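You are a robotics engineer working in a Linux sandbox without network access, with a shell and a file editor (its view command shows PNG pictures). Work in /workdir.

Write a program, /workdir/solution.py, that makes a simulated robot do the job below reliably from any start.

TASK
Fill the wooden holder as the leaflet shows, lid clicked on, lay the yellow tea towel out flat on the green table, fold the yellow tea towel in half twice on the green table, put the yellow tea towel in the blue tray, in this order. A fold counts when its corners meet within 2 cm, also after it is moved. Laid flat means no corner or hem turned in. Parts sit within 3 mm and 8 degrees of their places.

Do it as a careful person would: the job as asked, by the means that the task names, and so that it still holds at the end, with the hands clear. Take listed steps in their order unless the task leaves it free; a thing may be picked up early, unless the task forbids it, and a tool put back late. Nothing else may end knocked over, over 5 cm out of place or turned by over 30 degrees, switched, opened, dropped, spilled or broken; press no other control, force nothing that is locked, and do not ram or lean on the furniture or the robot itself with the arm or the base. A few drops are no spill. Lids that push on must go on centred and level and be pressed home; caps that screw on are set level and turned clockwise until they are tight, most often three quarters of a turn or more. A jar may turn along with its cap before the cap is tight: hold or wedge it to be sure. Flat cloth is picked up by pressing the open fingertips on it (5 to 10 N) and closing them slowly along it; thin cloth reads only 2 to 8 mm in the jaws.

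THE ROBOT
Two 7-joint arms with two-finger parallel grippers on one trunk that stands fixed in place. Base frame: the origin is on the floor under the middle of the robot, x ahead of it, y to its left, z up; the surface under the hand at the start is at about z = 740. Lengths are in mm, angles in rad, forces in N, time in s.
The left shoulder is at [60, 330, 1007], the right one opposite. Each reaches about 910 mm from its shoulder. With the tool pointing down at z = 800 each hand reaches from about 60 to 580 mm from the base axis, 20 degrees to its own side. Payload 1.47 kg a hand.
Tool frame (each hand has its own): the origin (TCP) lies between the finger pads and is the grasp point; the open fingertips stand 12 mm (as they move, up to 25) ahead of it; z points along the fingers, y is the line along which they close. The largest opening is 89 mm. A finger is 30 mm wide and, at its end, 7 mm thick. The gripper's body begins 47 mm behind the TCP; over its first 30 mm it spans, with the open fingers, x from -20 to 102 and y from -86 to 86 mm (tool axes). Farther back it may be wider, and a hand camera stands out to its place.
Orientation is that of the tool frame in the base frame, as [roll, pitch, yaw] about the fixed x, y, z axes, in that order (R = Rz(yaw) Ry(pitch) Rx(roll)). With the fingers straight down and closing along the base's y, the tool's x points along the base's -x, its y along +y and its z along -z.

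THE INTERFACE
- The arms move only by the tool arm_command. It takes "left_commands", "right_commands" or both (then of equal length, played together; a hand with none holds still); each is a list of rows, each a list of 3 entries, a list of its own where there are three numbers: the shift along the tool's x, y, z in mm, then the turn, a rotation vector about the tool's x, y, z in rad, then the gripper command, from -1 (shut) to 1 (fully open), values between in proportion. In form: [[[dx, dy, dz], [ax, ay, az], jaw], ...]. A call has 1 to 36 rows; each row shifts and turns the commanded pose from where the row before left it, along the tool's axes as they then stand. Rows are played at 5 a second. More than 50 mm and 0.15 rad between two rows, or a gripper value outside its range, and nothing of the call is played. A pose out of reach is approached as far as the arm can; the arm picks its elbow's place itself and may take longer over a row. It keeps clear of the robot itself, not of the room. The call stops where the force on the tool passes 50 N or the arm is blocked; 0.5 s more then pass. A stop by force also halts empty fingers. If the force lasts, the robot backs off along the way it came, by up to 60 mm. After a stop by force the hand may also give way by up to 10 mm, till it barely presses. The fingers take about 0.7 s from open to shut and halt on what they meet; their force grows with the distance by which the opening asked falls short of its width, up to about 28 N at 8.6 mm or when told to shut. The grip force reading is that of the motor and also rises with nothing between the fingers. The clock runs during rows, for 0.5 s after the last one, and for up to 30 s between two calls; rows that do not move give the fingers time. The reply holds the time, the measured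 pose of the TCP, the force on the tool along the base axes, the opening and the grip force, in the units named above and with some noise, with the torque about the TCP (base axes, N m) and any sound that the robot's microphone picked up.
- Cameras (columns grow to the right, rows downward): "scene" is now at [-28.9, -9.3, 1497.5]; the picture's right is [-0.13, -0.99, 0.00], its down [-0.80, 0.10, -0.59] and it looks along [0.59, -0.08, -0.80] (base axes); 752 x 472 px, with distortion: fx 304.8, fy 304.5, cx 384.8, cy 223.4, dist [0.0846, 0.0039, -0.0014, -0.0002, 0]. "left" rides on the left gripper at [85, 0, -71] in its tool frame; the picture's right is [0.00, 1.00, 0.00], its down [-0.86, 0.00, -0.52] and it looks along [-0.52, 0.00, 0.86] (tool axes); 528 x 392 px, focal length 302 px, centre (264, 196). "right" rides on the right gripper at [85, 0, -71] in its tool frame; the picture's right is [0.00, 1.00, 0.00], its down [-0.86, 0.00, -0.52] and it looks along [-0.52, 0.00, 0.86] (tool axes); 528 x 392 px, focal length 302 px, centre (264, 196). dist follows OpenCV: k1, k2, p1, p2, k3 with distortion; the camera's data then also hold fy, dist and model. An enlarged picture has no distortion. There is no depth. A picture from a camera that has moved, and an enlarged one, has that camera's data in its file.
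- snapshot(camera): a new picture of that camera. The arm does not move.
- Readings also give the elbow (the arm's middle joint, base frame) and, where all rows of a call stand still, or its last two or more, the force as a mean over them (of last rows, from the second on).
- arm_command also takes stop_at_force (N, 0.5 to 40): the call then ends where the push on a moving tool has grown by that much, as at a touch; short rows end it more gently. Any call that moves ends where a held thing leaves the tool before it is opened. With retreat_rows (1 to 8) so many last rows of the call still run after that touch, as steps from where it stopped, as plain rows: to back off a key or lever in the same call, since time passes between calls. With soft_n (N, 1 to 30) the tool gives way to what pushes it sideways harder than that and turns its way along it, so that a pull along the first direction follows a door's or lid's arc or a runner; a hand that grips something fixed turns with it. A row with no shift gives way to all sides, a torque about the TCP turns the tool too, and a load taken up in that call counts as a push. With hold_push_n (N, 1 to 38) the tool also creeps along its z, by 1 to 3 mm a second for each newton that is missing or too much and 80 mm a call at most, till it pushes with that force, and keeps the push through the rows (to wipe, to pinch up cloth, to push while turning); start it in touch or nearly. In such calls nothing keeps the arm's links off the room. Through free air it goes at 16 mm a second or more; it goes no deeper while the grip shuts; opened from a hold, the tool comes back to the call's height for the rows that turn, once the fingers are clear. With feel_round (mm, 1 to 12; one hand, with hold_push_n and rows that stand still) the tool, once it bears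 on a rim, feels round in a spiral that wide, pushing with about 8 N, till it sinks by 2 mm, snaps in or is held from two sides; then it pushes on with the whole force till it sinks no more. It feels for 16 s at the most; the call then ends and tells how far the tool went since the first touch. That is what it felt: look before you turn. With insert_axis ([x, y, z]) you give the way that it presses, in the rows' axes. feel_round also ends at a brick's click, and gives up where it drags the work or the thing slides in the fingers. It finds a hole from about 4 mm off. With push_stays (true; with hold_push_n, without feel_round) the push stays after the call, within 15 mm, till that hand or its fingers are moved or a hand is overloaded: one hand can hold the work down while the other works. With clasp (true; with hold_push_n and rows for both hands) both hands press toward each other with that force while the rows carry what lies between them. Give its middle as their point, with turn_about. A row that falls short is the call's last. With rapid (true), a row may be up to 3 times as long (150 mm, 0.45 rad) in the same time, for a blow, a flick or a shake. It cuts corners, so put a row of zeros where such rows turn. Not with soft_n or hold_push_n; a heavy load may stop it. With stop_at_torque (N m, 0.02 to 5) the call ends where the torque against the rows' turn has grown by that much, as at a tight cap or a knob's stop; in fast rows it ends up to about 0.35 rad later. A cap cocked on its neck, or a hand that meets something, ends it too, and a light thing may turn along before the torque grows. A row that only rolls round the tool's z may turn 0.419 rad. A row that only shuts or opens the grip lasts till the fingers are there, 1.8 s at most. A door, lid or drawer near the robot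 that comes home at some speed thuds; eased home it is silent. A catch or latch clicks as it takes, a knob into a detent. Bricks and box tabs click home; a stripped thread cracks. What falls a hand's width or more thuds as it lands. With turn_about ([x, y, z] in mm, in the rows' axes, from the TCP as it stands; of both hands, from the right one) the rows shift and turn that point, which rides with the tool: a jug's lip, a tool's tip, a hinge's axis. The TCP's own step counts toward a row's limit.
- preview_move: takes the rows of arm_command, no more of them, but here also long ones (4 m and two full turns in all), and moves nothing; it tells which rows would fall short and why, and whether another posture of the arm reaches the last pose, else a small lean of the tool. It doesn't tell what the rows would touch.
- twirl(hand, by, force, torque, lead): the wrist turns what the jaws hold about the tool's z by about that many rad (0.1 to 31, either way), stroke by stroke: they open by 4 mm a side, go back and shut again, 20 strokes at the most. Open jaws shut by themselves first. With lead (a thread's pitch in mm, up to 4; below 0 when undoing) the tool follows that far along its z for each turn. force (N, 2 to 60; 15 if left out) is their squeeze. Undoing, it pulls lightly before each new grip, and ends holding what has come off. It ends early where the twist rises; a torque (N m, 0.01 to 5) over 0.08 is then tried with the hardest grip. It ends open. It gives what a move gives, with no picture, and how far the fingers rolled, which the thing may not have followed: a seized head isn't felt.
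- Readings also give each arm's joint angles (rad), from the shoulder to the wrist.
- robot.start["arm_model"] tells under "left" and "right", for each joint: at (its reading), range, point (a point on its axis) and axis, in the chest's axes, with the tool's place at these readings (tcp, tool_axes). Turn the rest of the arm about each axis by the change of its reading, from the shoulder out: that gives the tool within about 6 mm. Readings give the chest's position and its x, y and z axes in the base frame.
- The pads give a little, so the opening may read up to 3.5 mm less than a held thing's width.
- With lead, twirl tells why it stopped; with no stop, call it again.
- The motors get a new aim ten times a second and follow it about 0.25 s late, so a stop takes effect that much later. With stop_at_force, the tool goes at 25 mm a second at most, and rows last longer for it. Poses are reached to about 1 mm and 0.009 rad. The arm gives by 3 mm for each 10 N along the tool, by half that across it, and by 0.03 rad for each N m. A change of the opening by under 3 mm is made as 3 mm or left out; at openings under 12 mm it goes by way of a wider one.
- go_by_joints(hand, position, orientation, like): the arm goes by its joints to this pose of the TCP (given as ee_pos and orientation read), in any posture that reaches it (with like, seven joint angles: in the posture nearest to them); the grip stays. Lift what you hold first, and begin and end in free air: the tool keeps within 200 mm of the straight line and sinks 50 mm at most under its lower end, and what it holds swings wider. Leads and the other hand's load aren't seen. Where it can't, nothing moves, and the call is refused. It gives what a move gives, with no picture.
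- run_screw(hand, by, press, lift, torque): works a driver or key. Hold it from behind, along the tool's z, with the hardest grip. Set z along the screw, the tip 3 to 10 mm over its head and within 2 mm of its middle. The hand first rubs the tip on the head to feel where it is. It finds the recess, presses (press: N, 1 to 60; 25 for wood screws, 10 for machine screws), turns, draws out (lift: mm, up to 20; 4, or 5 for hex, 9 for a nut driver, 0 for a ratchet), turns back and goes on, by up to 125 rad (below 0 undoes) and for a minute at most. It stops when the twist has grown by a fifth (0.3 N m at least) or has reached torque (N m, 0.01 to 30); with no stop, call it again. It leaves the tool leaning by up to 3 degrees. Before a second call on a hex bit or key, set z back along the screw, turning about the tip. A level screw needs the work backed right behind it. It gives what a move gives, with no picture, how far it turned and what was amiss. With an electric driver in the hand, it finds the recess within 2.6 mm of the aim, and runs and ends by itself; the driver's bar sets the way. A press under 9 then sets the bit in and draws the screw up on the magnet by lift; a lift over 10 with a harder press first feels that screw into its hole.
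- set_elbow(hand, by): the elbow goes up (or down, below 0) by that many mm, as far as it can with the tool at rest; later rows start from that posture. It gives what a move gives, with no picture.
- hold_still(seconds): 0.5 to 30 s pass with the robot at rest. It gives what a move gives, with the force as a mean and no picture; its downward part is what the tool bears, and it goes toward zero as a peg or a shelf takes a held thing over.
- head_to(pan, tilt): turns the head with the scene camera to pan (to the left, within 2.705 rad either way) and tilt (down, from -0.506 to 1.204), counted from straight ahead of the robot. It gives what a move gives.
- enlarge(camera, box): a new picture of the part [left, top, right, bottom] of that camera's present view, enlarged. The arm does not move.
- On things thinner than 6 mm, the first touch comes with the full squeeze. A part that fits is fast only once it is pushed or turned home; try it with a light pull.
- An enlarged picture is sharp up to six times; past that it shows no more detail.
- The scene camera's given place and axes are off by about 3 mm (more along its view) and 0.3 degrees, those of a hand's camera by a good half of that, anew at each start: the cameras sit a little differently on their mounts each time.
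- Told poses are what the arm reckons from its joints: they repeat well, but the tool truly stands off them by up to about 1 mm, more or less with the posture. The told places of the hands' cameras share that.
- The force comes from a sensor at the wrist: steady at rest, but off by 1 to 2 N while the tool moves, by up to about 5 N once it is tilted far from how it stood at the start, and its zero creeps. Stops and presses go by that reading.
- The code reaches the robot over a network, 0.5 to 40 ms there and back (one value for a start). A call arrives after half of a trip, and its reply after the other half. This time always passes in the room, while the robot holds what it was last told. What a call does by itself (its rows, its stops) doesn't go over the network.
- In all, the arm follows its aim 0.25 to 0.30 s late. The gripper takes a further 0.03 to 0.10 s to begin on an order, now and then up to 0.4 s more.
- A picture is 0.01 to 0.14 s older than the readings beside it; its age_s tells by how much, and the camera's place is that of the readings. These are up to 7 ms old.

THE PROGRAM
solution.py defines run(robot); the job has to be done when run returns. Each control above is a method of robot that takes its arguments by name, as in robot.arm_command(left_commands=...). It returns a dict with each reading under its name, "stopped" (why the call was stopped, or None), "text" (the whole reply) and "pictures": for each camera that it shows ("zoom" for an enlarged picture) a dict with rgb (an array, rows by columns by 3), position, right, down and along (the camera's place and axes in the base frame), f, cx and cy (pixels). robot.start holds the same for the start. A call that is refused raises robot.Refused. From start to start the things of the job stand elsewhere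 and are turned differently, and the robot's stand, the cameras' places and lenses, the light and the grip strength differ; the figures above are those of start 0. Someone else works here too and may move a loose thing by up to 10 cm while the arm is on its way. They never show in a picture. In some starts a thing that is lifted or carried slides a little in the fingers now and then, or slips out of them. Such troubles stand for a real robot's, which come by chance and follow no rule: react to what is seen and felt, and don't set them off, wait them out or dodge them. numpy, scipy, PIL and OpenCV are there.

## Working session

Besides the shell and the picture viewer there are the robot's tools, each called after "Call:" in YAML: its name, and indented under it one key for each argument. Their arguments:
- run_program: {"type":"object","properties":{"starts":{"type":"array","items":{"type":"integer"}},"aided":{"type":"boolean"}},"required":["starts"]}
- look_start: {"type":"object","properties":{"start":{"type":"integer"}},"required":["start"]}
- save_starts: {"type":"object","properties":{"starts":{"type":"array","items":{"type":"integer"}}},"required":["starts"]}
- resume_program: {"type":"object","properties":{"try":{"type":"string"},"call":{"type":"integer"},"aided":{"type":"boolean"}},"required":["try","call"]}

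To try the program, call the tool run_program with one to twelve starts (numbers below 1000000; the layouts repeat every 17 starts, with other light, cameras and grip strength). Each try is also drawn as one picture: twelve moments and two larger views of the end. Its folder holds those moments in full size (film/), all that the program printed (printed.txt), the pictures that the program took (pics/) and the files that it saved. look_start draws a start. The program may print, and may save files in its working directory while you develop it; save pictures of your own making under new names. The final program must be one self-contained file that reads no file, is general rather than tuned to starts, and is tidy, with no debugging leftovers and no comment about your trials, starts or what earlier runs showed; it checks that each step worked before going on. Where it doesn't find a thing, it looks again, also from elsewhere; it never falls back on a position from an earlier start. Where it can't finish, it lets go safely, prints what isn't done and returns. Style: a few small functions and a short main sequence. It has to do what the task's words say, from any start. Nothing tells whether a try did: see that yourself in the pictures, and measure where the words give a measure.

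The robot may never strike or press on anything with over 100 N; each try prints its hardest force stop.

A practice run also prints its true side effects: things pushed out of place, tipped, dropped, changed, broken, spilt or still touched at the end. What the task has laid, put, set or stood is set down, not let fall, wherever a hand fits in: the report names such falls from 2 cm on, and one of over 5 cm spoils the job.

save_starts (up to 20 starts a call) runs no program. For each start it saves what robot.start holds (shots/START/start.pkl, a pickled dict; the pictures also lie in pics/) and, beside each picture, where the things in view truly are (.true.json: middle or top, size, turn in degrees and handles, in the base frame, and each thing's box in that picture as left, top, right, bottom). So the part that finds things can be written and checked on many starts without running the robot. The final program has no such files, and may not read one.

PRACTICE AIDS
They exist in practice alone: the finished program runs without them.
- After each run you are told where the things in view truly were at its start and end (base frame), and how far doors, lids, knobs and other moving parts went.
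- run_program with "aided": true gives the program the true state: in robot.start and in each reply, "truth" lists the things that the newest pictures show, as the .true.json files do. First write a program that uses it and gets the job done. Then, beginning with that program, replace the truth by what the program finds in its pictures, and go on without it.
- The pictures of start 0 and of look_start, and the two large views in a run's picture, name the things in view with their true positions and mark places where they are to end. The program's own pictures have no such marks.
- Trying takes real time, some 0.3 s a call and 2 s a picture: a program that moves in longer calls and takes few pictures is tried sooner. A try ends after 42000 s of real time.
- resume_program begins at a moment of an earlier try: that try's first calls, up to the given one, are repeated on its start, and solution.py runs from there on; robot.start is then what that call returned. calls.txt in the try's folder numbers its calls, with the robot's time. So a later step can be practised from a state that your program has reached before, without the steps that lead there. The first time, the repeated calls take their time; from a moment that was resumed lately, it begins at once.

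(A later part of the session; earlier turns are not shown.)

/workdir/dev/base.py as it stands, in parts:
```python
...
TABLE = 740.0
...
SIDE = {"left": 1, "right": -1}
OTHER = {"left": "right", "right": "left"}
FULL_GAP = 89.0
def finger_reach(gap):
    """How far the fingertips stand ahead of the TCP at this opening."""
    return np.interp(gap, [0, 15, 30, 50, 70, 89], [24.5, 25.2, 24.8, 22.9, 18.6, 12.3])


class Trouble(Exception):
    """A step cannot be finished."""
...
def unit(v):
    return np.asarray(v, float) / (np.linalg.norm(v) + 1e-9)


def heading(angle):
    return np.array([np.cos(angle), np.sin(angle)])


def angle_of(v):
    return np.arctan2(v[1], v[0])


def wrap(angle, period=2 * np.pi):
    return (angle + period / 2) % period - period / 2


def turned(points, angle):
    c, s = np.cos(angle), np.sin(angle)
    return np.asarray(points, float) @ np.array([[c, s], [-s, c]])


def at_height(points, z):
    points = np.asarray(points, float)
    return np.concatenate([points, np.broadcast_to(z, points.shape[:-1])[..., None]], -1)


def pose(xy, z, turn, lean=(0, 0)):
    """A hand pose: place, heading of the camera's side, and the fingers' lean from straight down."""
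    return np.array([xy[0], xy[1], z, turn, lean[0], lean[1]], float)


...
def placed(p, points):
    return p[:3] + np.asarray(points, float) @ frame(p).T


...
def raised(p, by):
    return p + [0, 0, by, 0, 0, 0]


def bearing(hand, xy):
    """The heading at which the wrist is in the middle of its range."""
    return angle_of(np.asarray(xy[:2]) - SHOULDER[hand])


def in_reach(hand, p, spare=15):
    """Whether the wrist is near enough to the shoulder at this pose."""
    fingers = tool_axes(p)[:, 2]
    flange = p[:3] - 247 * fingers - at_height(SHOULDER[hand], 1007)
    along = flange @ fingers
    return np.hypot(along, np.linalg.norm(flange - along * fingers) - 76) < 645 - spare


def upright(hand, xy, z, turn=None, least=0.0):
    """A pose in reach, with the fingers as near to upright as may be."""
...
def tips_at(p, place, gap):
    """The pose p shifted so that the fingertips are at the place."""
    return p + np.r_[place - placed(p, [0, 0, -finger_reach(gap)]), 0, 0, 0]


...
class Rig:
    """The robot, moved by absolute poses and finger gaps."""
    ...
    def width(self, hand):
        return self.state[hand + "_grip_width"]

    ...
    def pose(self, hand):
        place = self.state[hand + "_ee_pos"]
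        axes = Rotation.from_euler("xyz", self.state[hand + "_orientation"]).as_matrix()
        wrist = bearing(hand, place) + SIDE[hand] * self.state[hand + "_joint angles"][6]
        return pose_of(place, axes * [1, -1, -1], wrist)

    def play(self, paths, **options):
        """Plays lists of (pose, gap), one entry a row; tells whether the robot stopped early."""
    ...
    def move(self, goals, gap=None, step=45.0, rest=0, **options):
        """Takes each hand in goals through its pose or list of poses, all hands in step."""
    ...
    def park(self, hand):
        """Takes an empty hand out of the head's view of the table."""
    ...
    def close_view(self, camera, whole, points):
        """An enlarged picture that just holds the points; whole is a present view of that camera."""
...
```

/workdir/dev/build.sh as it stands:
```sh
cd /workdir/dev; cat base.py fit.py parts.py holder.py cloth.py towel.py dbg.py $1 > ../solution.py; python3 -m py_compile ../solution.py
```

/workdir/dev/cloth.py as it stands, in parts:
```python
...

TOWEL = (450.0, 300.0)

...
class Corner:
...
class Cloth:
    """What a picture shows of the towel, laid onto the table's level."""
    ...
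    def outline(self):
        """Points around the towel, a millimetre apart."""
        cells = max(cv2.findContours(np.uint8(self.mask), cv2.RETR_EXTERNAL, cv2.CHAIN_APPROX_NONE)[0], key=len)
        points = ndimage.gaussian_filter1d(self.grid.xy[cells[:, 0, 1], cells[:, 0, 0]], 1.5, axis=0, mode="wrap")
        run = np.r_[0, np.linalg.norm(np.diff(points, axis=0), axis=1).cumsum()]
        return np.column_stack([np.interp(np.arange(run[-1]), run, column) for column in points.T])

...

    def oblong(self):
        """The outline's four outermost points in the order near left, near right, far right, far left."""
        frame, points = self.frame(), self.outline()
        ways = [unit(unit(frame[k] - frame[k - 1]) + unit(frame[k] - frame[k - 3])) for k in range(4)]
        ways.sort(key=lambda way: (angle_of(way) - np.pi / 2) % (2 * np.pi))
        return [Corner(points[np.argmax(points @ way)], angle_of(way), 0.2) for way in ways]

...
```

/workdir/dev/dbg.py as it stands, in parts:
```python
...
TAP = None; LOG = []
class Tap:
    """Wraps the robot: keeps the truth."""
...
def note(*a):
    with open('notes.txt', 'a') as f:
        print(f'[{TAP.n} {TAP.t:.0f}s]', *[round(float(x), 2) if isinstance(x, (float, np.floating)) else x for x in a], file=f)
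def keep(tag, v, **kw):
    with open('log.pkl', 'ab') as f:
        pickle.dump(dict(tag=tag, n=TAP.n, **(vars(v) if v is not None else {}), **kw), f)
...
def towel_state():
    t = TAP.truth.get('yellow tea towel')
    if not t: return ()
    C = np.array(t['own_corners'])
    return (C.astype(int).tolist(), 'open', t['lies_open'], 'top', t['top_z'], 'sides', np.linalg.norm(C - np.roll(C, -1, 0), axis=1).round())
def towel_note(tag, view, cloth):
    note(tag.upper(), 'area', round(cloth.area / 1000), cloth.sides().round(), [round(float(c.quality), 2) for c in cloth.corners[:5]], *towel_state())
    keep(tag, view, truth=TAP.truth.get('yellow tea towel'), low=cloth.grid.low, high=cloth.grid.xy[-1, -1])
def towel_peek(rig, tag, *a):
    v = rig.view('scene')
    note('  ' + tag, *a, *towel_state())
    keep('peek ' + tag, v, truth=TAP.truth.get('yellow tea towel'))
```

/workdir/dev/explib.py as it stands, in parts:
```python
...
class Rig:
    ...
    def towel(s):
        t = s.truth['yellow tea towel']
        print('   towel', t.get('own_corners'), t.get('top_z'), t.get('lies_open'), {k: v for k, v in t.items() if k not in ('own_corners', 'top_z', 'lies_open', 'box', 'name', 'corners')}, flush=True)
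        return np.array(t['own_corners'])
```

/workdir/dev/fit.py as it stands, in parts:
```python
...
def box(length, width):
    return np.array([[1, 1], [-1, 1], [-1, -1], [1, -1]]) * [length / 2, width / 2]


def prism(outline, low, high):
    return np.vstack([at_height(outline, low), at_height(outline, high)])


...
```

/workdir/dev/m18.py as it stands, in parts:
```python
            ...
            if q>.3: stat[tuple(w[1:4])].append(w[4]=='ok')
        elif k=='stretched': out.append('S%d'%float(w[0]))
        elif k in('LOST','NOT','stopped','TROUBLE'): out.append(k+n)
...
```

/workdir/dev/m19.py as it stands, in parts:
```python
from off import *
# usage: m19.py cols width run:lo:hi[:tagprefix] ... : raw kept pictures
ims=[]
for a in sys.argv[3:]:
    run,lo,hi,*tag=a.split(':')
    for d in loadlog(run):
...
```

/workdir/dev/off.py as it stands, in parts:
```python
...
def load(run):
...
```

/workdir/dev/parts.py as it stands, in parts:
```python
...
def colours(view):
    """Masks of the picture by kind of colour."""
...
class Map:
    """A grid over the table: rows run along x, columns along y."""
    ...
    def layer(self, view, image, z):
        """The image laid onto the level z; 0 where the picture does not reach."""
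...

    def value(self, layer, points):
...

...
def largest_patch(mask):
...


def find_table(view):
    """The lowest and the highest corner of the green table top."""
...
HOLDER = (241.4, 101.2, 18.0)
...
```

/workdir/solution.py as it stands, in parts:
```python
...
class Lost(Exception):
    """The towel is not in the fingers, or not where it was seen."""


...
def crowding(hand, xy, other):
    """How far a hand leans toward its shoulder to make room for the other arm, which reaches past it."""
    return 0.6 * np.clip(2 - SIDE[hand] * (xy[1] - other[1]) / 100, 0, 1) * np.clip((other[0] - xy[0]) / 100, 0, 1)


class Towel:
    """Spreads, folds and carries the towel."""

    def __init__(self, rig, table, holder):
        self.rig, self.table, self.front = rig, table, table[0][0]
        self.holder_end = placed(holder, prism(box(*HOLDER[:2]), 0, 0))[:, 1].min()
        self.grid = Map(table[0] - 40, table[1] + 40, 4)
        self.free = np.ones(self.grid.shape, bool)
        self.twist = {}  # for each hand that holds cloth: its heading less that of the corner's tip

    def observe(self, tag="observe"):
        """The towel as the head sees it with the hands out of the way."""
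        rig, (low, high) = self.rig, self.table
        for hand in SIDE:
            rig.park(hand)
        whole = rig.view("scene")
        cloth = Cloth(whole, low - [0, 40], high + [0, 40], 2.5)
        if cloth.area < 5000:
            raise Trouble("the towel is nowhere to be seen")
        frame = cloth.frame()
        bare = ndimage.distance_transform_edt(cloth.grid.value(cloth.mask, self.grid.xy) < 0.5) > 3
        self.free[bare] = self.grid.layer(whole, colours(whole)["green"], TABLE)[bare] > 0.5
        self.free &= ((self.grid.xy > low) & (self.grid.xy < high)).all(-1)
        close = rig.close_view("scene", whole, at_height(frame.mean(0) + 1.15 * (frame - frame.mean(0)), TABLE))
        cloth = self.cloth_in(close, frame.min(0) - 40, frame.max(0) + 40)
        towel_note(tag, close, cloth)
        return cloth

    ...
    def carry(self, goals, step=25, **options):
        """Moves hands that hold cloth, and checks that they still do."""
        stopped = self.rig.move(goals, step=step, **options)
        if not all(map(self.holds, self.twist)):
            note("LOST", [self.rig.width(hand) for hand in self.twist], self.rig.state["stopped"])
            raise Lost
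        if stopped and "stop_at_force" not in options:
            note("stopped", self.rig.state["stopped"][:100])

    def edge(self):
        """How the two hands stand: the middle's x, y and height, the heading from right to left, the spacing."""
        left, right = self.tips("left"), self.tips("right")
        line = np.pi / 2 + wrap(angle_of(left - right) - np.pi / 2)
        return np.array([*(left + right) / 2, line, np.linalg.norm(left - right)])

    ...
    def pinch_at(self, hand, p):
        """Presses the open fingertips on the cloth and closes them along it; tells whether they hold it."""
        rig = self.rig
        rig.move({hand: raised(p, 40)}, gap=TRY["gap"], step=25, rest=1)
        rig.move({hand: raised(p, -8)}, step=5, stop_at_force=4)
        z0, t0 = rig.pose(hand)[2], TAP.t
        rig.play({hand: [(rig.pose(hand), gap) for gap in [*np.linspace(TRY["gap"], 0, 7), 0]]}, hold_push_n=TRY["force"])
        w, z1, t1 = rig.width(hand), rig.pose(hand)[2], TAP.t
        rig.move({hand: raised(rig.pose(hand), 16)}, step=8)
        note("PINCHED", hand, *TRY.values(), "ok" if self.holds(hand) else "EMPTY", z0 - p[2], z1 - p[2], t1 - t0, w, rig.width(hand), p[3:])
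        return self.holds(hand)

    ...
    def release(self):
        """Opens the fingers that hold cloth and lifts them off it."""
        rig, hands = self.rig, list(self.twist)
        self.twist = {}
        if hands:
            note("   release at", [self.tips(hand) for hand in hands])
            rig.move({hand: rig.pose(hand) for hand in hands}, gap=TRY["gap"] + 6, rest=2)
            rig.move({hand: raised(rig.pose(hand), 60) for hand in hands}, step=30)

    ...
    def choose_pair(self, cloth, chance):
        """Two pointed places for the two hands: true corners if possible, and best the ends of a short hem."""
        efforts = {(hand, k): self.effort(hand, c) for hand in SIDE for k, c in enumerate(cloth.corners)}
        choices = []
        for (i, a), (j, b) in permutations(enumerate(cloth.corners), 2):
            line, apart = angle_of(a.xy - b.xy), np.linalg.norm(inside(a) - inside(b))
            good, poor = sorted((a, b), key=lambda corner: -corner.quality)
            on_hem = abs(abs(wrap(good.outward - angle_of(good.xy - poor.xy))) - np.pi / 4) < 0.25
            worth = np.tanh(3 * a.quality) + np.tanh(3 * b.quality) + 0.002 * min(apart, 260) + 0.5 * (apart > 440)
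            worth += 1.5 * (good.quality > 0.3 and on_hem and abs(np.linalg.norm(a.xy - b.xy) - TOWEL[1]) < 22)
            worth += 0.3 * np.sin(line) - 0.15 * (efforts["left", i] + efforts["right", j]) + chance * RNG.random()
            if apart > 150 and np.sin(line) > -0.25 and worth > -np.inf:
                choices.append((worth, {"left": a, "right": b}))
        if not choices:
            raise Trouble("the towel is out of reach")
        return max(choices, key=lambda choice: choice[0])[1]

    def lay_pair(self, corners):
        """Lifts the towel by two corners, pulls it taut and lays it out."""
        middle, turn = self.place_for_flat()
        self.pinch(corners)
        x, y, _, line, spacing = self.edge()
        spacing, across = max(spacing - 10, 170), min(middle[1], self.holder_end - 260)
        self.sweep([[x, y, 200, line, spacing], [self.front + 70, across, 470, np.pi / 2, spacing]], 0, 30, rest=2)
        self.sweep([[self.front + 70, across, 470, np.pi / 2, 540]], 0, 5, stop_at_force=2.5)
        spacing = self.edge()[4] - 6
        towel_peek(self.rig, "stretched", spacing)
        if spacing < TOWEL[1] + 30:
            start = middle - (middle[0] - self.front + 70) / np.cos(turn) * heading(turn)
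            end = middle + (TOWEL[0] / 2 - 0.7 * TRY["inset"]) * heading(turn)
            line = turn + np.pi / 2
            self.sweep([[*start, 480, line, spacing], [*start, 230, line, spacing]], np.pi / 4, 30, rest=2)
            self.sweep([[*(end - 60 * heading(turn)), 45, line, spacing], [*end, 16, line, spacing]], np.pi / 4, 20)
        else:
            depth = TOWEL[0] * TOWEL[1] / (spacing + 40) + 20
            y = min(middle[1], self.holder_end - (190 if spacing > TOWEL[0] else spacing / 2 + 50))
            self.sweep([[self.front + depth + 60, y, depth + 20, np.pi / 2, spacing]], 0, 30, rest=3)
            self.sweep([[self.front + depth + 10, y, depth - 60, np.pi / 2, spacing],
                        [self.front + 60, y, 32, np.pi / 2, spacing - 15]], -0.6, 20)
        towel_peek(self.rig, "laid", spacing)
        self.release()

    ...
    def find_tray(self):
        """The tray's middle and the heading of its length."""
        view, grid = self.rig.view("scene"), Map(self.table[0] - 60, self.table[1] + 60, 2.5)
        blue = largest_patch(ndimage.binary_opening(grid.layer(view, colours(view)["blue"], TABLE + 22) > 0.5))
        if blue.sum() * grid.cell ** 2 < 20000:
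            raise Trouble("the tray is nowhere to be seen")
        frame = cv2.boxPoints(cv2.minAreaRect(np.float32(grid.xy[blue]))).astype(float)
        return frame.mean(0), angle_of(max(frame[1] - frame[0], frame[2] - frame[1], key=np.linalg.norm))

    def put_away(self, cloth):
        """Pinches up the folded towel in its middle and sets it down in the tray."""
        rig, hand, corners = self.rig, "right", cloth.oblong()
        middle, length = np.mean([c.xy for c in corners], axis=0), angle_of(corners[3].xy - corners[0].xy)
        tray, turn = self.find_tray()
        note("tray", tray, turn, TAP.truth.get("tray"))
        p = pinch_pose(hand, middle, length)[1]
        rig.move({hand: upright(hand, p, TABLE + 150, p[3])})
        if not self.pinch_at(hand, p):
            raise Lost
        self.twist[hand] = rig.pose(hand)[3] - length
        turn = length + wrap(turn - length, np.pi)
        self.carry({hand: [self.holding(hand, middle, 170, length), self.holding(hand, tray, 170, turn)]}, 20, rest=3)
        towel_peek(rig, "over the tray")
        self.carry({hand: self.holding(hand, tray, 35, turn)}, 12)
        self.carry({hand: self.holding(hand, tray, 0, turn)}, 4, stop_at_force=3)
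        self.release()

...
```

```bash
cd /workdir; sed -n 1,110p dev/parts.py; cat dev/mock.py /tmp/t1.py
```

```text
# ---------------------------------------------------------------- maps of the table

TABLE_TINT = np.float32([-0.32, -0.21])
TABLE_THICKNESS = 35.0


def tints(view):
    """Each pixel's red and blue against its green, on a log scale, with the camera's colour cast taken out."""
    logs = np.log(cv2.GaussianBlur(view.rgb.astype(np.float32), (0, 0), 0.7) + 6)
    tint = logs[..., [0, 2]] - logs[..., [1]]
    table = (abs(tint - TABLE_TINT) < 0.16).all(-1)
    if table.mean() > 0.05:
        tint += TABLE_TINT - np.median(tint[table], axis=0)
    return tint[..., 0], tint[..., 1]


def colours(view):
    """Masks of the picture by kind of colour."""
    red, blue = tints(view)
    return {"green": (red < -0.14) & (blue < 0.05), "red": red > 0.55, "blue": (red < -0.15) & (blue > 0.15),
            "warm": (red > 0) & (red < 0.5) & (blue < -0.22), "reddish": red > 0.05,
            "pink": (red > 0.17) & (blue > -0.25), "pale": (red > -0.14) & (red < 0.2) & (blue > -0.25),
            "yellow": (red > -0.05) & (red < 0.45) & (blue + red < -0.33)}


class Map:
    """A grid over the table: rows run along x, columns along y."""

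    def __init__(self, low, high, cell):
        self.low, self.cell = np.array(low, float), cell
        self.shape = tuple(np.ceil((np.array(high) - self.low) / cell).astype(int))
        self.xy = self.low + cell * np.indices(self.shape).transpose(1, 2, 0)

    def layer(self, view, image, z):
        """The image laid onto the level z; 0 where the picture does not reach."""
        return np.nan_to_num(sample(image, view.pixels(at_height(self.xy, z))))

    def value(self, layer, points):
        cells = (np.asarray(points) - self.low) / self.cell
        return ndimage.map_coordinates(np.float32(layer), np.moveaxis(cells, -1, 0), order=1, mode="nearest")

    def filled(self, outline):
        cells = (cv2.convexHull(np.float32(outline))[:, 0] - self.low) / self.cell
        return cv2.fillConvexPoly(np.zeros(self.shape, np.uint8), np.int32(cells[:, ::-1].round()), 1) > 0

    def mean_in(self, layer, inside, radius):
        """At each cell, the mean of the layer over the offsets for which inside(offsets) holds."""
        n = int(radius / self.cell) + 1
        kernel = np.float32(inside(self.cell * (np.indices((2 * n + 1,) * 2).transpose(1, 2, 0) - n)))
        return cv2.filter2D(layer, -1, kernel / kernel.sum(), borderType=cv2.BORDER_CONSTANT)

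    def ring_mean(self, layer, inner, outer):
        return self.mean_in(layer, lambda d: (np.hypot(*d.T).T >= inner) & (np.hypot(*d.T).T <= outer), outer)

    def peaks(self, score, least, apart):
        """Places of the local maxima, best first."""
        places, score = [], score.copy()
        while score.max() > least:
            places.append(self.xy[np.unravel_index(score.argmax(), self.shape)])
            score[np.linalg.norm(self.xy - places[-1], axis=-1) < apart] = least
        return places


def largest_patch(mask):
    labels, count = ndimage.label(mask)
    return labels == 1 + np.bincount(labels.ravel(), minlength=2)[1:].argmax() if count else mask


def find_table(view):
    """The lowest and the highest corner of the green table top."""
    grid = Map((150, -950), (1350, 850), 3)
    green = largest_patch(ndimage.binary_opening(grid.layer(view, colours(view)["green"], TABLE) > 0.5, iterations=3))
    top = grid.xy[green]
    if len(top) < 20000:
        return None
    fronts = grid.xy[green.argmax(0), 0, 0][green.any(0)]
    near = top[top[:, 0] < np.median(fronts) + 250]
    apron = TABLE_THICKNESS * (np.median(fronts) - view.eye[0]) / (view.eye[2] - TABLE + TABLE_THICKNESS)
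    return (np.array([np.percentile(fronts, 30) + apron, np.percentile(near[:, 1], 0.3)]),
            np.array([np.percentile(top[:, 0], 99.5), np.percentile(near[:, 1], 99.7)]))


# ---------------------------------------------------------------- the holder and its parts

@dataclass(frozen=True, eq=False)
class Part:
    name: str
    kind: str
    width: float    # where it is gripped
    height: float
    tips: float     # how far above its underside the fingertips hold it
    seat: tuple     # its underside's place in the holder's frame
    depth: float    # how far it sinks into or over its seat
    foot: np.ndarray = None
    sides: int = 0  # turns that look alike; 0 if it is round


HOLDER = (241.4, 101.2, 18.0)
RINGS = [Part(name + " ring", "ring", 58 - 9 * k, 16, 9 if k else 5, (-78, 0, 18 + 10 * k), 10)
         for k, name in enumerate(["large", "medium", "small", "tiny"])]
STAMPS = [Part(name + " stamp", "stamp", 14, 50, 27, seat, 8, foot, sides) for name, seat, foot, sides in [
    ("round", (-18, -25, 10), circle(12), 0), ("square", (-18, 25, 10), box(22, 22), 4),
    ("triangular", (34, -27, 10), turned(circle(17, 3), np.pi / 2), 3), ("oblong", (34, 25, 10), box(32, 16), 2)]]
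POT = Part("dye pot", "pot", 40, 30, 14, (87, 0, 10), 8, circle(20))
CONE = np.vstack([prism(circle(27), 18, 28), at_height(circle(14), 58)]) + RINGS[0].seat * np.array([1, 1, 0])
LID = Part("lid", "lid", 40, 13, 3, (87, 0, 34), 6)


"""Kinematic stand-in that only catches exceptions."""
import os, sys, pickle, numpy as np
from scipy.spatial.transform import Rotation as R
os.makedirs('/tmp/mock',exist_ok=True); os.chdir('/tmp/mock')
for f in ('notes.txt','log.pkl'):
    if os.path.exists(f): os.remove(f)
exec(open('/workdir/solution.py').read())
def loadlog(run):
    out=[]
    with open(f'/workdir/runs/{run}/log.pkl','rb') as f:
        while True:
            try: out.append(pickle.load(f))
            except EOFError: return out
class Mock:
    Refused=Exception
    def __init__(s,pics):
        s.st=pickle.load(open('/workdir/shots/8/start.pkl','rb')); s.st['stopped']=None; s.st['text']=''; s.start=dict(s.st); s.pics=pics; s.k=0
    def pic(s):
        d=s.pics[min(s.k,len(s.pics)-1)]
        p=dict(rgb=d['rgb'],position=d['eye'],right=d['axes'][0],down=d['axes'][1],along=d['axes'][2],f=d['focal'][0],cx=d['centre'][0]+.5,cy=d['centre'][1]+.5)
        if d['k1']: p['dist']=[d['k1']]
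        return dict(s.st,pictures={k:p for k in('scene','left','right','zoom')})
    def snapshot(s,camera): return s.pic()
    def enlarge(s,camera,box): return s.pic()
    def go_by_joints(s,hand,position,orientation,like=None):
        s.st[hand+'_ee_pos']=position; s.st[hand+'_orientation']=orientation; s.st[hand+'_joint angles']=[0]*7; s.k+=0; return dict(s.st)
    def arm_command(s,**kw):
        for h in('left','right'):
            rows=kw.get(h+'_commands')
            if not rows: continue
            assert len(rows)<=36
            if kw.get('stop_at_force')==3: rows=rows[:1]
            p=np.array(s.st[h+'_ee_pos']); r=R.from_euler('xyz',s.st[h+'_orientation'])
            for d,a,j in rows:
                assert np.linalg.norm(d)<=50 and np.linalg.norm(a)<=.15,(d,a)
                p=p+r.apply(d); r=r*R.from_rotvec(a)
            s.st[h+'_ee_pos']=p.tolist(); s.st[h+'_orientation']=r.as_euler('xyz').tolist(); s.st[h+'_grip_width']=max(2.5,(j+1)*44.5)
        return dict(s.st)
exec(open('/workdir/dev/mock.py').read())
L=loadlog('009_start11')
H=[d for d in L if d['tag']=='compare'][-1]['holder']
m=Tap(Mock([d for d in L if d['tag']=='peek laid'])); rig=Rig(m)
table=(np.array([425.,-690]),np.array([1105.,490])); t=Towel(rig,table,H); t.observe(); print(t.find_tray())
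for n in (282,392,410):
    m._r.pics=[d for d in L if d['n']==n]
    c=Cloth(rig.view('scene'),*table); pair=t.choose_pair(c,0); print(n,{h:k.xy for h,k in pair.items()},c.is_flat(),c.sides(),c.area)
t.lay_pair(pair); t.pinch(pair); t.sweep([[400,0,300,1.57,300]],0); t.put_down()
t.fold_lengthwise(c); t.find_tray=lambda:(np.array([600,-450.]),0.1); t.put_away(c)
for k in c.corners: k.xy=k.xy
c.oblong=lambda o=c.oblong(): o
t.pinch_corner=lambda h,k:(t.pinch_at(h,pinch_pose(h,k.xy*[.6,1],k.outward)[1]),t.twist.__setitem__(h,0),k)[2]
t.fold_crosswise(c)
print(len(open('notes.txt').read()))
```

```bash
cd /workdir; for s in 1 7; do grep -A3 -m1 "OBSERVE" runs/010_start$s/notes.txt | cut -c1-200; done; for s in 0 3 4 10 13; do grep -B1 "NOT THERE" runs/010_start$s/notes.txt | cut -c1-120 | grep -v "NOT\|--"; done; cd dev; python3 m19.py 4 390 010_start1:240:242 010_start7:224:226 010_start0:322:331 010_start13:236:245
```

```text
[240 281s] OBSERVE area 46 [143. 264. 184. 299.] [0.61, 0.1, 0.05, 0.04, 0.04] [[475, -40, 741], [525, -146, 755], [757, 0, 741], [674, 132, 743]] open 0.32 top 795.0 sides [118. 274. 156. 263.]
[240 281s] place [ 602.52 -295.  ] -0.28 25.35
[242 285s] pinch right [443.66 -48.5 ] 0.04 74.79 [-32.03 -47.41] 0.04
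[242 285s] NOT THERE
[224 266s] OBSERVE area 40 [ 69. 252. 188. 255.] [0.65, 0.35, 0.28, 0.12, 0.08] [[485, -65, 741], [556, -154, 770], [728, -47, 741], [652, 78, 741]] open 0.26 top 797.0 sides [117. 205. 146. 220.]
[224 266s] place [567.57 -30.  ] 0.0 25.0
[226 270s] pinch right [ 449.86 -107.3 ] 0.35 30.29 [-8.37 12.71] 0.08
[226 270s] NOT THERE
[331 461s] pinch left [701.99  98.86] 0.49 26.46 [-21.49  25.29] 0.35
[318 518s] pinch right [778.86  -3.25] 0.17 57.87 [-50.17  29.83] 0.17
[265 383s] pinch right [555.13 -21.68] 0.08 59.76 [37.03  5.59] 0.05
[429 731s] PINCHED right 44 36 9 EMPTY 26.63 6.23 3.8 0.0 0.0 [0.42 0.   0.  ]
[304 397s] pinch right [759.98 -20.57] 0.62 25.72 [-27.67  19.76] 0.53
[245 294s] pinch right [ 630.13 -166.79] 0.36 33.75 [-26.45 -12.79] 0.13
```

View /workdir/view/m.png

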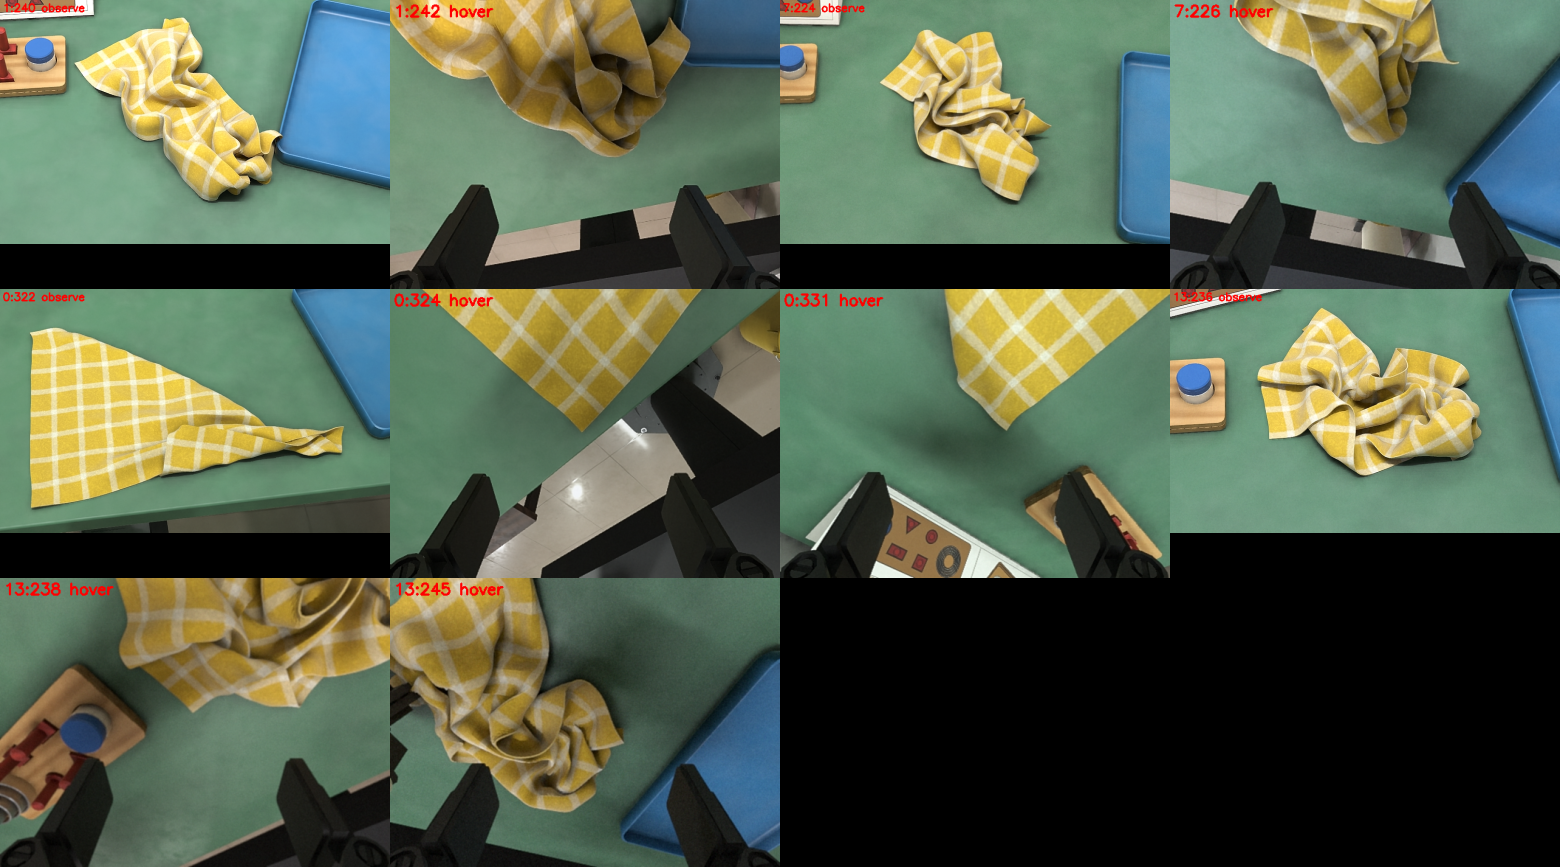

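```bash
cd /workdir/dev; cp towel.py towel0.py; cat > towel.py <<'EOF'


# ---------------------------------------------------------------- handling the towel

RNG = np.random.default_rng()
TRY = dict(gap=56.0, inset=36.0, force=8, fold_gap=50.0, tray=0)


class Lost(Exception):
    """The towel is not in the fingers, or not where it was seen."""


def pinch_pose(hand, xy, outward, gap, leeway=3):
    """The effort and the hand's pose with the fingertips down at xy, closing across the heading."""
    ahead, choices = bearing(hand, xy), []
    for flip, skew in product((0, np.pi), np.arange(-leeway, leeway + 1) * np.pi / 12):
        twist = wrap(outward + flip + skew - ahead)
        later = twist + wrap(SIDE[hand] * np.pi / 2 - outward) + ahead + SIDE[hand] * 0.5
        way = heading(ahead + twist) * np.sign(np.cos(twist))
        for pitch in np.arange(0, 0.6, 0.05):
            place = at_height(xy + 12 * np.sin(pitch) * way, TABLE + 15 * np.sin(pitch))
            p = tips_at(pose(xy, 0, ahead + twist, pitch * way), place, gap)
            if abs(twist) < 2.5 and in_reach(hand, raised(p, 50)):
                stoop = pitch * (4 if np.cos(twist) > 0 else 8)
                choices.append((stoop + abs(skew) + 0.3 * max(abs(twist), abs(later)), p))
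                break
    return min(choices, key=lambda choice: choice[0], default=(np.inf, None))


def inside(corner):
    return corner.xy - TRY["inset"] * heading(corner.outward)


def crowding(hand, xy, other):
    """How far a hand leans toward its shoulder to make room for the other arm, which reaches past it."""
    return 0.6 * np.clip(2 - SIDE[hand] * (xy[1] - other[1]) / 100, 0, 1) * np.clip((other[0] - xy[0]) / 100, 0, 1)


def hem_side(left, right):
    """+1 if a hem joins the corners with the cloth on the robot's side of it, -1 if on the far side, else 0."""
    good, line = max(left, right, key=lambda corner: corner.quality), angle_of(left.xy - right.xy)
    slant = wrap(good.outward - line) if good is left else wrap(line + np.pi - good.outward)
    return -np.sign(slant) * (good.quality > 0.3 and abs(abs(slant) - np.pi / 4) < 0.25)


class Towel:
    """Spreads, folds and carries the towel."""

    def __init__(self, rig, table, holder):
        self.rig, self.table, self.front = rig, table, table[0][0]
        self.holder_end = placed(holder, prism(box(*HOLDER[:2]), 0, 0))[:, 1].min()
        self.grid = Map(table[0] - 40, table[1] + 40, 4)
        self.free = np.ones(self.grid.shape, bool)
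        self.twist = {}  # for each hand that holds cloth: its heading less that of the corner's tip

    def observe(self, tag="observe"):
        """The towel as the head sees it with the hands out of the way."""
        rig, (low, high) = self.rig, self.table
        for hand in SIDE:
            rig.park(hand)
        whole = rig.view("scene")
        cloth = Cloth(whole, low - [0, 40], high + [0, 40], 2.5)
        if cloth.area < 5000:
            raise Trouble("the towel is nowhere to be seen")
        frame = cloth.frame()
        bare = ndimage.distance_transform_edt(cloth.grid.value(cloth.mask, self.grid.xy) < 0.5) > 3
        self.free[bare] = self.grid.layer(whole, colours(whole)["green"], TABLE)[bare] > 0.5
        self.free &= ((self.grid.xy > low) & (self.grid.xy < high)).all(-1)
        self.room = (ndimage.distance_transform_edt(self.free) - ndimage.distance_transform_edt(~self.free)) * self.grid.cell
        close = rig.close_view("scene", whole, at_height(frame.mean(0) + 1.15 * (frame - frame.mean(0)), TABLE))
        cloth = self.cloth_in(close, frame.min(0) - 40, frame.max(0) + 40)
        towel_note(tag, close, cloth)
        return cloth

    def cloth_in(self, view, low, high):
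        return Cloth(view, np.maximum(low, [self.front - 4, -np.inf]), high)

    def place_for(self, length, width, best_turn=0.0, best_y=0.0):
        """Middle and heading of a free place near the table's front, with the length running away from the robot."""
        middles = Map((self.front + length / 2, -250), (self.front + length / 2 + 90, 250), 5).xy.reshape(-1, 2)
        points = np.stack(np.meshgrid(np.linspace(-0.5, 0.5, 17) * length, np.linspace(-0.5, 0.5, 13) * width), -1)
        choices = []
        for turn in np.radians(np.arange(-20, 21, 4)):
            clear = self.grid.value(self.room, middles[:, None] + turned(points.reshape(-1, 2), turn)).min(1)
            score = np.minimum(clear, 25) + 0.15 * np.minimum(clear, 50) - 0.2 * middles[:, 0]
            score -= 0.03 * abs(middles[:, 1] - best_y) + 20 * abs(turn - best_turn)
            choices.append((score.max(), middles[score.argmax()], turn, clear[score.argmax()]))
        note("place", *max(choices, key=lambda choice: choice[0])[1:])
        return max(choices, key=lambda choice: choice[0])[1:3]

    # -- holding

    def holding(self, hand, xy, z, outward, lean=0.0):
        """The pose at which the held place is there, with its outer side turned that way."""
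        now, ahead = self.rig.pose(hand)[3], bearing(hand, xy)
        turn = now + wrap(outward + self.twist[hand] - now)
        p = upright(hand, xy, TABLE + z + 25, ahead + np.clip(turn - ahead, -2.6, 2.6), lean)
        return tips_at(p, at_height(xy, TABLE + z), 0)

    def tips(self, hand):
        return placed(self.rig.pose(hand), [0, 0, -finger_reach(0)]) - [0, 0, TABLE]

    def holds(self, hand):
        return self.rig.width(hand) > 0.5

    def carry(self, goals, step=25, **options):
        """Moves hands that hold cloth, and checks that they still do."""
        stopped = self.rig.move(goals, step=step, **options)
        if not all(map(self.holds, self.twist)):
            note("LOST", [self.rig.width(hand) for hand in self.twist], self.rig.state["stopped"])
            raise Lost
        if stopped and "stop_at_force" not in options:
            note("stopped", self.rig.state["stopped"][:200])

    def edge(self):
        """How the two hands stand: the middle's x, y and height, the heading from right to left, the spacing."""
        left, right = self.tips("left"), self.tips("right")
        line = np.pi / 2 + wrap(angle_of(left - right) - np.pi / 2)
        return np.array([*(left + right) / 2, line, np.linalg.norm(left - right)])

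    def sweep(self, edges, splay=0.0, step=25, lean=0.0, **options):
        """Takes the two hands through a list of edges; splay turns the held places from along the edge to ahead."""
        stops, goals = [self.edge()], {hand: [] for hand in SIDE}
        for edge in np.array(edges, float):
            count = 1 + int(np.linalg.norm((edge - stops[-1]) * [1, 1, 1, 300, 0]) / 75)
            stops += list(np.linspace(stops[-1], edge, count + 1)[1:])
        for (x, y, z, line, spacing), (hand, side) in product(stops[1:], SIDE.items()):
            own, other = [x, y] + side * spacing / 2 * np.outer([1, -1], heading(line))
            outward = line - np.pi / 2 + side * (np.pi / 2 - splay)
            goals[hand].append(self.holding(hand, own, z, outward, max(lean, crowding(hand, own, other))))
        self.carry(goals, step, **options)

    def pinch(self, hand, p, outward, gap):
        """Presses the open fingertips on the cloth and closes them along it; tells whether they hold it."""
        rig = self.rig
        rig.move({hand: raised(p, 40)}, gap=gap, step=25, rest=1)
        rig.move({hand: raised(p, -8)}, step=5, stop_at_force=4)
        z0, t0 = rig.pose(hand)[2], TAP.t
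        if rig.pose(hand)[2] < p[2] + 16:
            rig.play({hand: [(rig.pose(hand), part * gap) for part in [*np.linspace(1, 0, 8), 0]]}, hold_push_n=TRY["force"])
        w, z1, t1 = rig.width(hand), rig.pose(hand)[2], TAP.t
        rig.move({hand: raised(rig.pose(hand), 16)}, step=8)
        held = self.holds(hand) and rig.width(hand) < 22
        note("PINCHED", hand, gap, TRY["inset"], TRY["force"], "ok" if held else "EMPTY", z0 - p[2], z1 - p[2], t1 - t0, w, rig.width(hand), p[3:])
        if held:
            self.twist[hand] = rig.pose(hand)[3] - outward
        else:
            rig.move({hand: raised(rig.pose(hand), 60)}, gap=gap)
        return held

    def pinch_both(self, places, pinch_one):
        """Pinches up a place with each hand, the nearer one first."""
        for hand in sorted(places, key=lambda hand: places[hand].xy[0]):
            pinch_one(hand, places[hand])
            xy, lean = self.tips(hand)[:2], crowding(hand, places[hand].xy, places[OTHER[hand]].xy)
            if lean > 0:
                self.carry({hand: self.holding(hand, xy, 20, self.rig.pose(hand)[3] - self.twist[hand], lean)})

    def release(self, gap=50):
        """Opens the fingers that hold cloth and lifts them off it."""
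        rig, hands = self.rig, list(self.twist)
        self.twist = {}
        if hands:
            note("   release at", [self.tips(hand) for hand in hands])
            rig.move({hand: rig.pose(hand) for hand in hands}, gap=gap, rest=2)
            rig.move({hand: raised(rig.pose(hand), 60) for hand in hands}, step=30)

    def put_down(self):
        """After a mishap, lays whatever one hand still holds onto the free middle of the table."""
        for hand in list(self.twist):
            if not self.holds(hand):
                del self.twist[hand]
                self.rig.park(hand)
        for hand in self.twist:
            here, y = self.tips(hand), self.place_for(*TOWEL)[0][1]
            if here[2] > 45 or here[0] < self.front:
                near, far = (self.front + 60, y), (self.front + 290, y)
                stops = [(here[:2], max(here[2], 300)), (near, 560), (far, 560), (far, 400), (near, 200), (near, 30)]
                self.rig.move({hand: [self.holding(hand, xy, z, SIDE[hand] * 1.2) for xy, z in stops]}, step=25)
        self.release()

    # -- spreading

    def effort(self, hand, corner):
        spot = inside(corner)
        if spot[0] < self.front + 16:
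            return np.inf
        cramped = spot[0] > self.front + 45 and self.grid.value(self.room, spot[None])[0] < 30
        return pinch_pose(hand, spot, corner.outward, TRY["gap"])[0] + 8 * cramped

    def choose_pair(self, cloth, chance):
        """Two pointed places for the two hands: true corners if possible, and best the ends of a short hem."""
        efforts = {(hand, k): self.effort(hand, c) for hand in SIDE for k, c in enumerate(cloth.corners)}
        choices = []
        for (i, a), (j, b) in permutations(enumerate(cloth.corners), 2):
            line, apart = angle_of(a.xy - b.xy), np.linalg.norm(inside(a) - inside(b))
            worth = np.tanh(3 * a.quality) + np.tanh(3 * b.quality) + 0.002 * min(apart, 260) + 0.5 * (apart > 430)
            if abs(np.linalg.norm(a.xy - b.xy) - TOWEL[1]) < 25:
                worth += {1: 2.0, 0: 0.0, -1: 1.0}[hem_side(a, b)]
            worth += 0.3 * np.sin(line) - 0.15 * (efforts["left", i] + efforts["right", j]) + chance * RNG.random()
            if apart > 150 and np.sin(line) > -0.25 and worth > -np.inf:
                choices.append((worth, {"left": a, "right": b}))
        if not choices:
            raise Trouble("the towel is out of reach")
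        return max(choices, key=lambda choice: choice[0])[1]

    def pinch_corner(self, hand, corner):
        """Finds the place again with the hand's camera and pinches it up."""
        rig, gap = self.rig, TRY["gap"]
        for _ in range(3):
            p = pinch_pose(hand, inside(corner), corner.outward, gap)[1]
            rig.move({hand: upright(hand, p, TABLE + 150, p[3])}, gap=FULL_GAP, rest=1)
            view = rig.view(hand)
            seen = self.cloth_in(view, corner.xy - 130, corner.xy + 130).like(corner)
            note("pinch", hand, corner.xy, corner.quality, *((seen.xy - corner.xy, seen.quality) if seen else ()))
            keep("hover", view, xy=corner.xy, truth=TAP.truth.get("yellow tea towel"))
            if seen is None or self.effort(hand, seen) == np.inf:
                break
            corner = seen
            if self.pinch(hand, pinch_pose(hand, inside(corner), corner.outward, gap)[1], corner.outward, gap):
                return
        note("NOT THERE")
        raise Lost

    def lay_forward(self, middle, turn, length, splay, lean=0.0):
        """Draws what hangs from the hands over the table's front edge, so that it comes to lie behind them."""
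        line, spacing, ahead = turn + np.pi / 2, self.edge()[4], heading(turn)
        start, end = middle - (middle[0] - self.front + 70) / ahead[0] * ahead, middle + (length / 2 - 25) * ahead
        self.sweep([[*start, length + 30, line, spacing], [*start, length / 2, line, spacing]], splay, 30, lean, rest=2)
        self.sweep([[*(end - 60 * ahead), 45, line, spacing], [*end, 16, line, spacing]], splay, 20, lean)

    def lay_backward(self, y):
        """Lays what hangs from the hands toward the robot, so that its free end lies open on the far side."""
        spacing, front = self.edge()[4], self.front
        drop = min(TOWEL[0] * TOWEL[1] / (spacing + 40) + 20, TOWEL[0])
        far = front + min(drop + 60, 380)
        y = min(y, self.holder_end - (190 if spacing > TOWEL[0] else spacing / 2 + 50))
        self.sweep([[far, y, drop + 20, np.pi / 2, spacing]], 0, 30, rest=3)
        stops = [(far - 70, drop - 60), (front + 60, 32)]
        if drop > 370:
            stops[1:] = [(front - 70, 120), (front + 90, 32)]
        self.sweep([[x, y, z, np.pi / 2, spacing - 8] for x, z in stops], -0.6, 20)

    def open_out(self, cloth, chance):
        """Lifts the towel by two corners, pulls it taut and lays it out."""
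        corners, (middle, turn) = self.choose_pair(cloth, chance), self.place_for(*TOWEL)
        self.pinch_both(corners, self.pinch_corner)
        x, y, _, line, spacing = self.edge()
        spacing, high = max(spacing - 10, 170), [self.front + 70, min(middle[1], self.holder_end - 260), 470, np.pi / 2]
        self.sweep([[x, y, 200, line, spacing], [*high, spacing]], 0, 30, rest=2)
        self.sweep([[*high, 540]], 0, 5, stop_at_force=2.5)
        self.sweep([[*high, self.edge()[4] - 6]])
        spacing, side = self.edge()[4], hem_side(corners["left"], corners["right"])
        towel_peek(self.rig, "stretched", spacing, side)
        if 205 < spacing < TOWEL[1] and side >= 0:
            self.lay_forward(middle, turn, TOWEL[0], np.pi / 4)
        else:
            self.lay_backward(middle[1])
        towel_peek(self.rig, "laid", spacing)
        self.release(TRY["gap"])

    # -- folding

    def pinch_side(self, hand, side):
        """Pinches up the very middle of one of the towel's sides, with the ridge running across the towel."""
        rig, gap, out = self.rig, TRY["fold_gap"], heading(side.outward)
        for _ in range(3):
            p = pinch_pose(hand, side.xy - 26 * out, side.outward, gap, 0)[1]
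            rig.move({hand: upright(hand, p, TABLE + 250, p[3])}, gap=FULL_GAP, rest=1)
            view = rig.view(hand)
            xy = self.cloth_in(view, side.xy - 290, side.xy + 290).middle_of(side)
            note("side", hand, side.xy, None if xy is None else xy - side.xy, *towel_state())
            keep("side", view, xy=side.xy, outward=side.outward, truth=TAP.truth.get("yellow tea towel"))
            if xy is None:
                break
            if self.pinch(hand, pinch_pose(hand, xy - 26 * out, side.outward, gap, 0)[1], side.outward, gap):
                return
        note("NOT THERE")
        raise Lost

    def fold(self, sides, length, place, lean):
        """Lifts the towel by the middles of two opposite sides, and lays its two halves down together."""
        self.pinch_both(sides, self.pinch_side)
        x, y, _, line, spacing = self.edge()
        self.sweep([[x, y, length + 30, line, spacing]], 0, 15, lean, rest=2)
        towel_peek(self.rig, "draped", spacing)
        self.lay_forward(*place, length, 0, lean)
        towel_peek(self.rig, "folded", spacing)
        self.release(36)

    def halve(self, cloth):
        _, right, _, left = cloth.sides()
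        self.fold({"left": left, "right": right}, TOWEL[0] / 2, self.place_for(TOWEL[0] / 2, TOWEL[1], -0.3, -50), 0.0)

    def quarter(self, cloth):
        near, _, far, _ = cloth.sides()
        sides = {"left": far, "right": near} if far.xy[1] < near.xy[1] - 1e9 else None
        cost = lambda sides: sum(self.effort(hand, side) for hand, side in sides.items()) - (sides["left"].xy[1] - sides["right"].xy[1]) / 30
        sides = min({"left": far, "right": near}, {"left": near, "right": far}, key=cost)
        self.fold(sides, TOWEL[1] / 2, self.place_for(TOWEL[1] / 2 + 60, TOWEL[0] / 2, 0, -100), 0.35)

    # -- putting it away

    def find_tray(self):
        """The tray's middle and the heading of its length."""
        view, grid = self.rig.view("scene"), Map(self.table[0] - 60, self.table[1] + 60, 2.5)
        blue = largest_patch(ndimage.binary_opening(grid.layer(view, colours(view)["blue"], TABLE + 22) > 0.5))
        if blue.sum() * grid.cell ** 2 < 20000:
            raise Trouble("the tray is nowhere to be seen")
        frame = cv2.boxPoints(cv2.minAreaRect(np.float32(grid.xy[blue]))).astype(float)
        return frame.mean(0), angle_of(max(frame[1] - frame[0], frame[2] - frame[1], key=np.linalg.norm))

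    def put_away(self, cloth):
        """Pinches up the folded towel in its middle and sets it down in the tray."""
        rig, hand, sides = self.rig, "right", cloth.sides()
        middle, length = np.mean([side.xy for side in sides], axis=0), sides[3].outward
        tray, turn = self.find_tray()
        note("tray", tray, turn, TAP.truth.get("tray"))
        p = pinch_pose(hand, middle, length, 60, 0)[1]
        rig.move({hand: upright(hand, p, TABLE + 150, p[3])})
        if not self.pinch(hand, p, length, 60):
            raise Lost
        turn = bearing(hand, tray) + wrap(turn - bearing(hand, tray), np.pi) - self.twist[hand]
        self.carry({hand: self.holding(hand, middle, 150, length)}, 15, rest=2)
        towel_peek(rig, "lifted")
        self.carry({hand: self.holding(hand, tray, 150, turn)}, 20, rest=3)
        towel_peek(rig, "over the tray")
        self.carry({hand: self.holding(hand, tray, 35, turn)}, 12)
        self.carry({hand: self.holding(hand, tray, 0, turn)}, 4, stop_at_force=3)
        self.release(64)
EOF
python3 - <<'EOF'
s=open('cloth.py').read()
i=s.index('    def oblong(self):')
s=s[:i]+'''    def like(self, corner):
        """The place that another picture showed as this corner, or None."""
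        def miss(c):
            return np.linalg.norm(c.xy - corner.xy) + 25 * abs(wrap(c.outward - corner.outward)) - 30 * c.quality

        best = min(self.corners, key=miss, default=None)
        if best is not None and miss(best) < 50:
            return best
        near = self.grid.xy[self.mask & (np.linalg.norm(self.grid.xy - corner.xy, axis=-1) < 80)]
        if len(near) > 1000:
            return Corner(near[np.argmax(near @ heading(corner.outward))], corner.outward, 0.0)
        return None

    def tips(self):
        """The outline's four outermost points in the order near left, near right, far right, far left."""
        frame, points = self.frame(), self.outline()
        ways = [unit(unit(frame[k] - frame[k - 1]) + unit(frame[k] - frame[k - 3])) for k in range(4)]
        ways.sort(key=lambda way: (angle_of(way) - np.pi / 2) % (2 * np.pi))
        return np.array([points[np.argmax(points @ way)] for way in ways])

    def lengths(self):
        """Lengths of the near, right, far and left side."""
        return np.linalg.norm(self.tips() - np.roll(self.tips(), -1, axis=0), axis=1)

    def sides(self):
        """The middles of the near, right, far and left side."""
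        middles = (self.tips() + np.roll(self.tips(), -1, axis=0)) / 2
        return [Corner(xy, angle_of(xy - middles[k - 2]), 1.0) for k, xy in enumerate(middles)]

    def middle_of(self, side):
        """Where this picture shows the middle of the side; None if it is not near that place."""
        depth, along = turned(self.grid.xy[self.mask] - side.xy, -side.outward).T
        hem = depth[abs(along) < 15].max(initial=-np.inf)
        if abs(hem) > 35:
            return None
        shift = along[(depth < hem - 25) & (depth > hem - 70)].mean()
        return side.xy + turned([hem, shift], side.outward) if abs(shift) < 25 else None

    def is_flat(self):
        """Whether the towel lies spread lengthwise, with no corner or hem turned in."""
        short = self.lengths() - [TOWEL[1], TOWEL[0]] * 2
        return short.min() > -14 and short.max() < 20 and self.area > 0.97 * TOWEL[0] * TOWEL[1]
'''
s=s.replace("TOWEL = (450.0, 300.0)","TOWEL = (445.0, 305.0)")
open('cloth.py','w').write(s)
s=open('dbg.py').read()
s=s.replace("cloth.sides().round()","cloth.lengths().round()")
s=s.replace("np.linalg.norm(C - np.roll(C, -1, 0), axis=1).round())","np.linalg.norm(C - np.roll(C, -1, 0), axis=1).round(), 'diag', np.linalg.norm(C[:2] - C[2:], axis=1).round())")
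open('dbg.py','w').write(s)
EOF
sed -i '/far.xy\[1\] < near.xy\[1\] - 1e9/d' towel.py
cat > e6.py <<'EOF'
def run(robot):
    robot = Tap(robot); rig = Rig(robot)
    rig.park('right'); rig.park('left')
    view = rig.view('scene'); table = find_table(view)
    th = robot.truth['wooden holder']; note(th)
    holder = pose((th.get('centre') or th.get('top'))[:2], TABLE, np.radians(th['yaw']))
    t = Towel(rig, table, holder)
    try:
        c = t.observe(); note('flat?', c.is_flat())
        t.halve(c); c = t.observe('fold1')
        t.quarter(c); c = t.observe('fold2')
        t.put_away(c); t.observe('tray')
    except (Trouble, Lost) as e:
        note('TROUBLE', e); print(e)
    note('real', time.time()-robot.t0)
EOF
sh build.sh e6.py; python3 -c "
import json;print([t for t in json.load(open('/workdir/shots/0/pics/000_scene.true.json')) if 'holder' in t['name']])" 2>&1 | tail -1; ls ../shots/0/pics; grep -n "def spot_holder" -A28 parts.py
```

```text
TypeError: string indices must be integers, not 'str'
000_left.json
000_left.png
000_left.true.json
000_right.json
000_right.png
000_right.true.json
000_scene.json
000_scene.png
000_scene.true.json
226:def spot_holder(view, grid, filled):
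227-    """The holder's pose from a picture that shows all of it, or None."""
228-    colour = colours(view)
229-    green = grid.layer(view, colour["green"], TABLE + 14)
230-    wood = grid.layer(view, (colour["warm"] | colour["red"]) & ~colour["yellow"], TABLE + 14)
231-    turns = np.radians(np.arange(0, 180, 5))
232-
233-    def beyond(offsets, turn):
234-        return (abs(turned(offsets, -turn)) - np.array(HOLDER[:2]) / 2).max(-1)
235-
236-    scores = np.array([grid.mean_in(wood - green, lambda d: beyond(d, turn) < 0, 135)
237-                       + grid.mean_in(green - wood, lambda d: abs(beyond(d, turn) - 10) < 6, 155) for turn in turns])
238-    for xy in grid.peaks(scores.max(0), 0.7, 60)[:3]:
239-        turn = turns[np.argmax([grid.value(score, [xy])[0] for score in scores])]
240-        guess = fit_pose(view, holder_edges(view, STAMPS + [POT]), pose(xy, TABLE, turn), [5, 5, 0, 0.1, 0, 0],
241-                         reaches=(12, 8, 5))[0]
242-        fits = [fit_pose(view, holder_edges(view, filled), guess + [0, 0, 0, flip, 0, 0], [5, 5, 3, 0.1, 0, 0])
243-                for flip in (0, np.pi)]
244-        p, share = max(fits, key=lambda fit: fit[1])
245-        if share > 0.5 and abs(p[2] - TABLE) < 20:
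246-            return p
247-    return None
```

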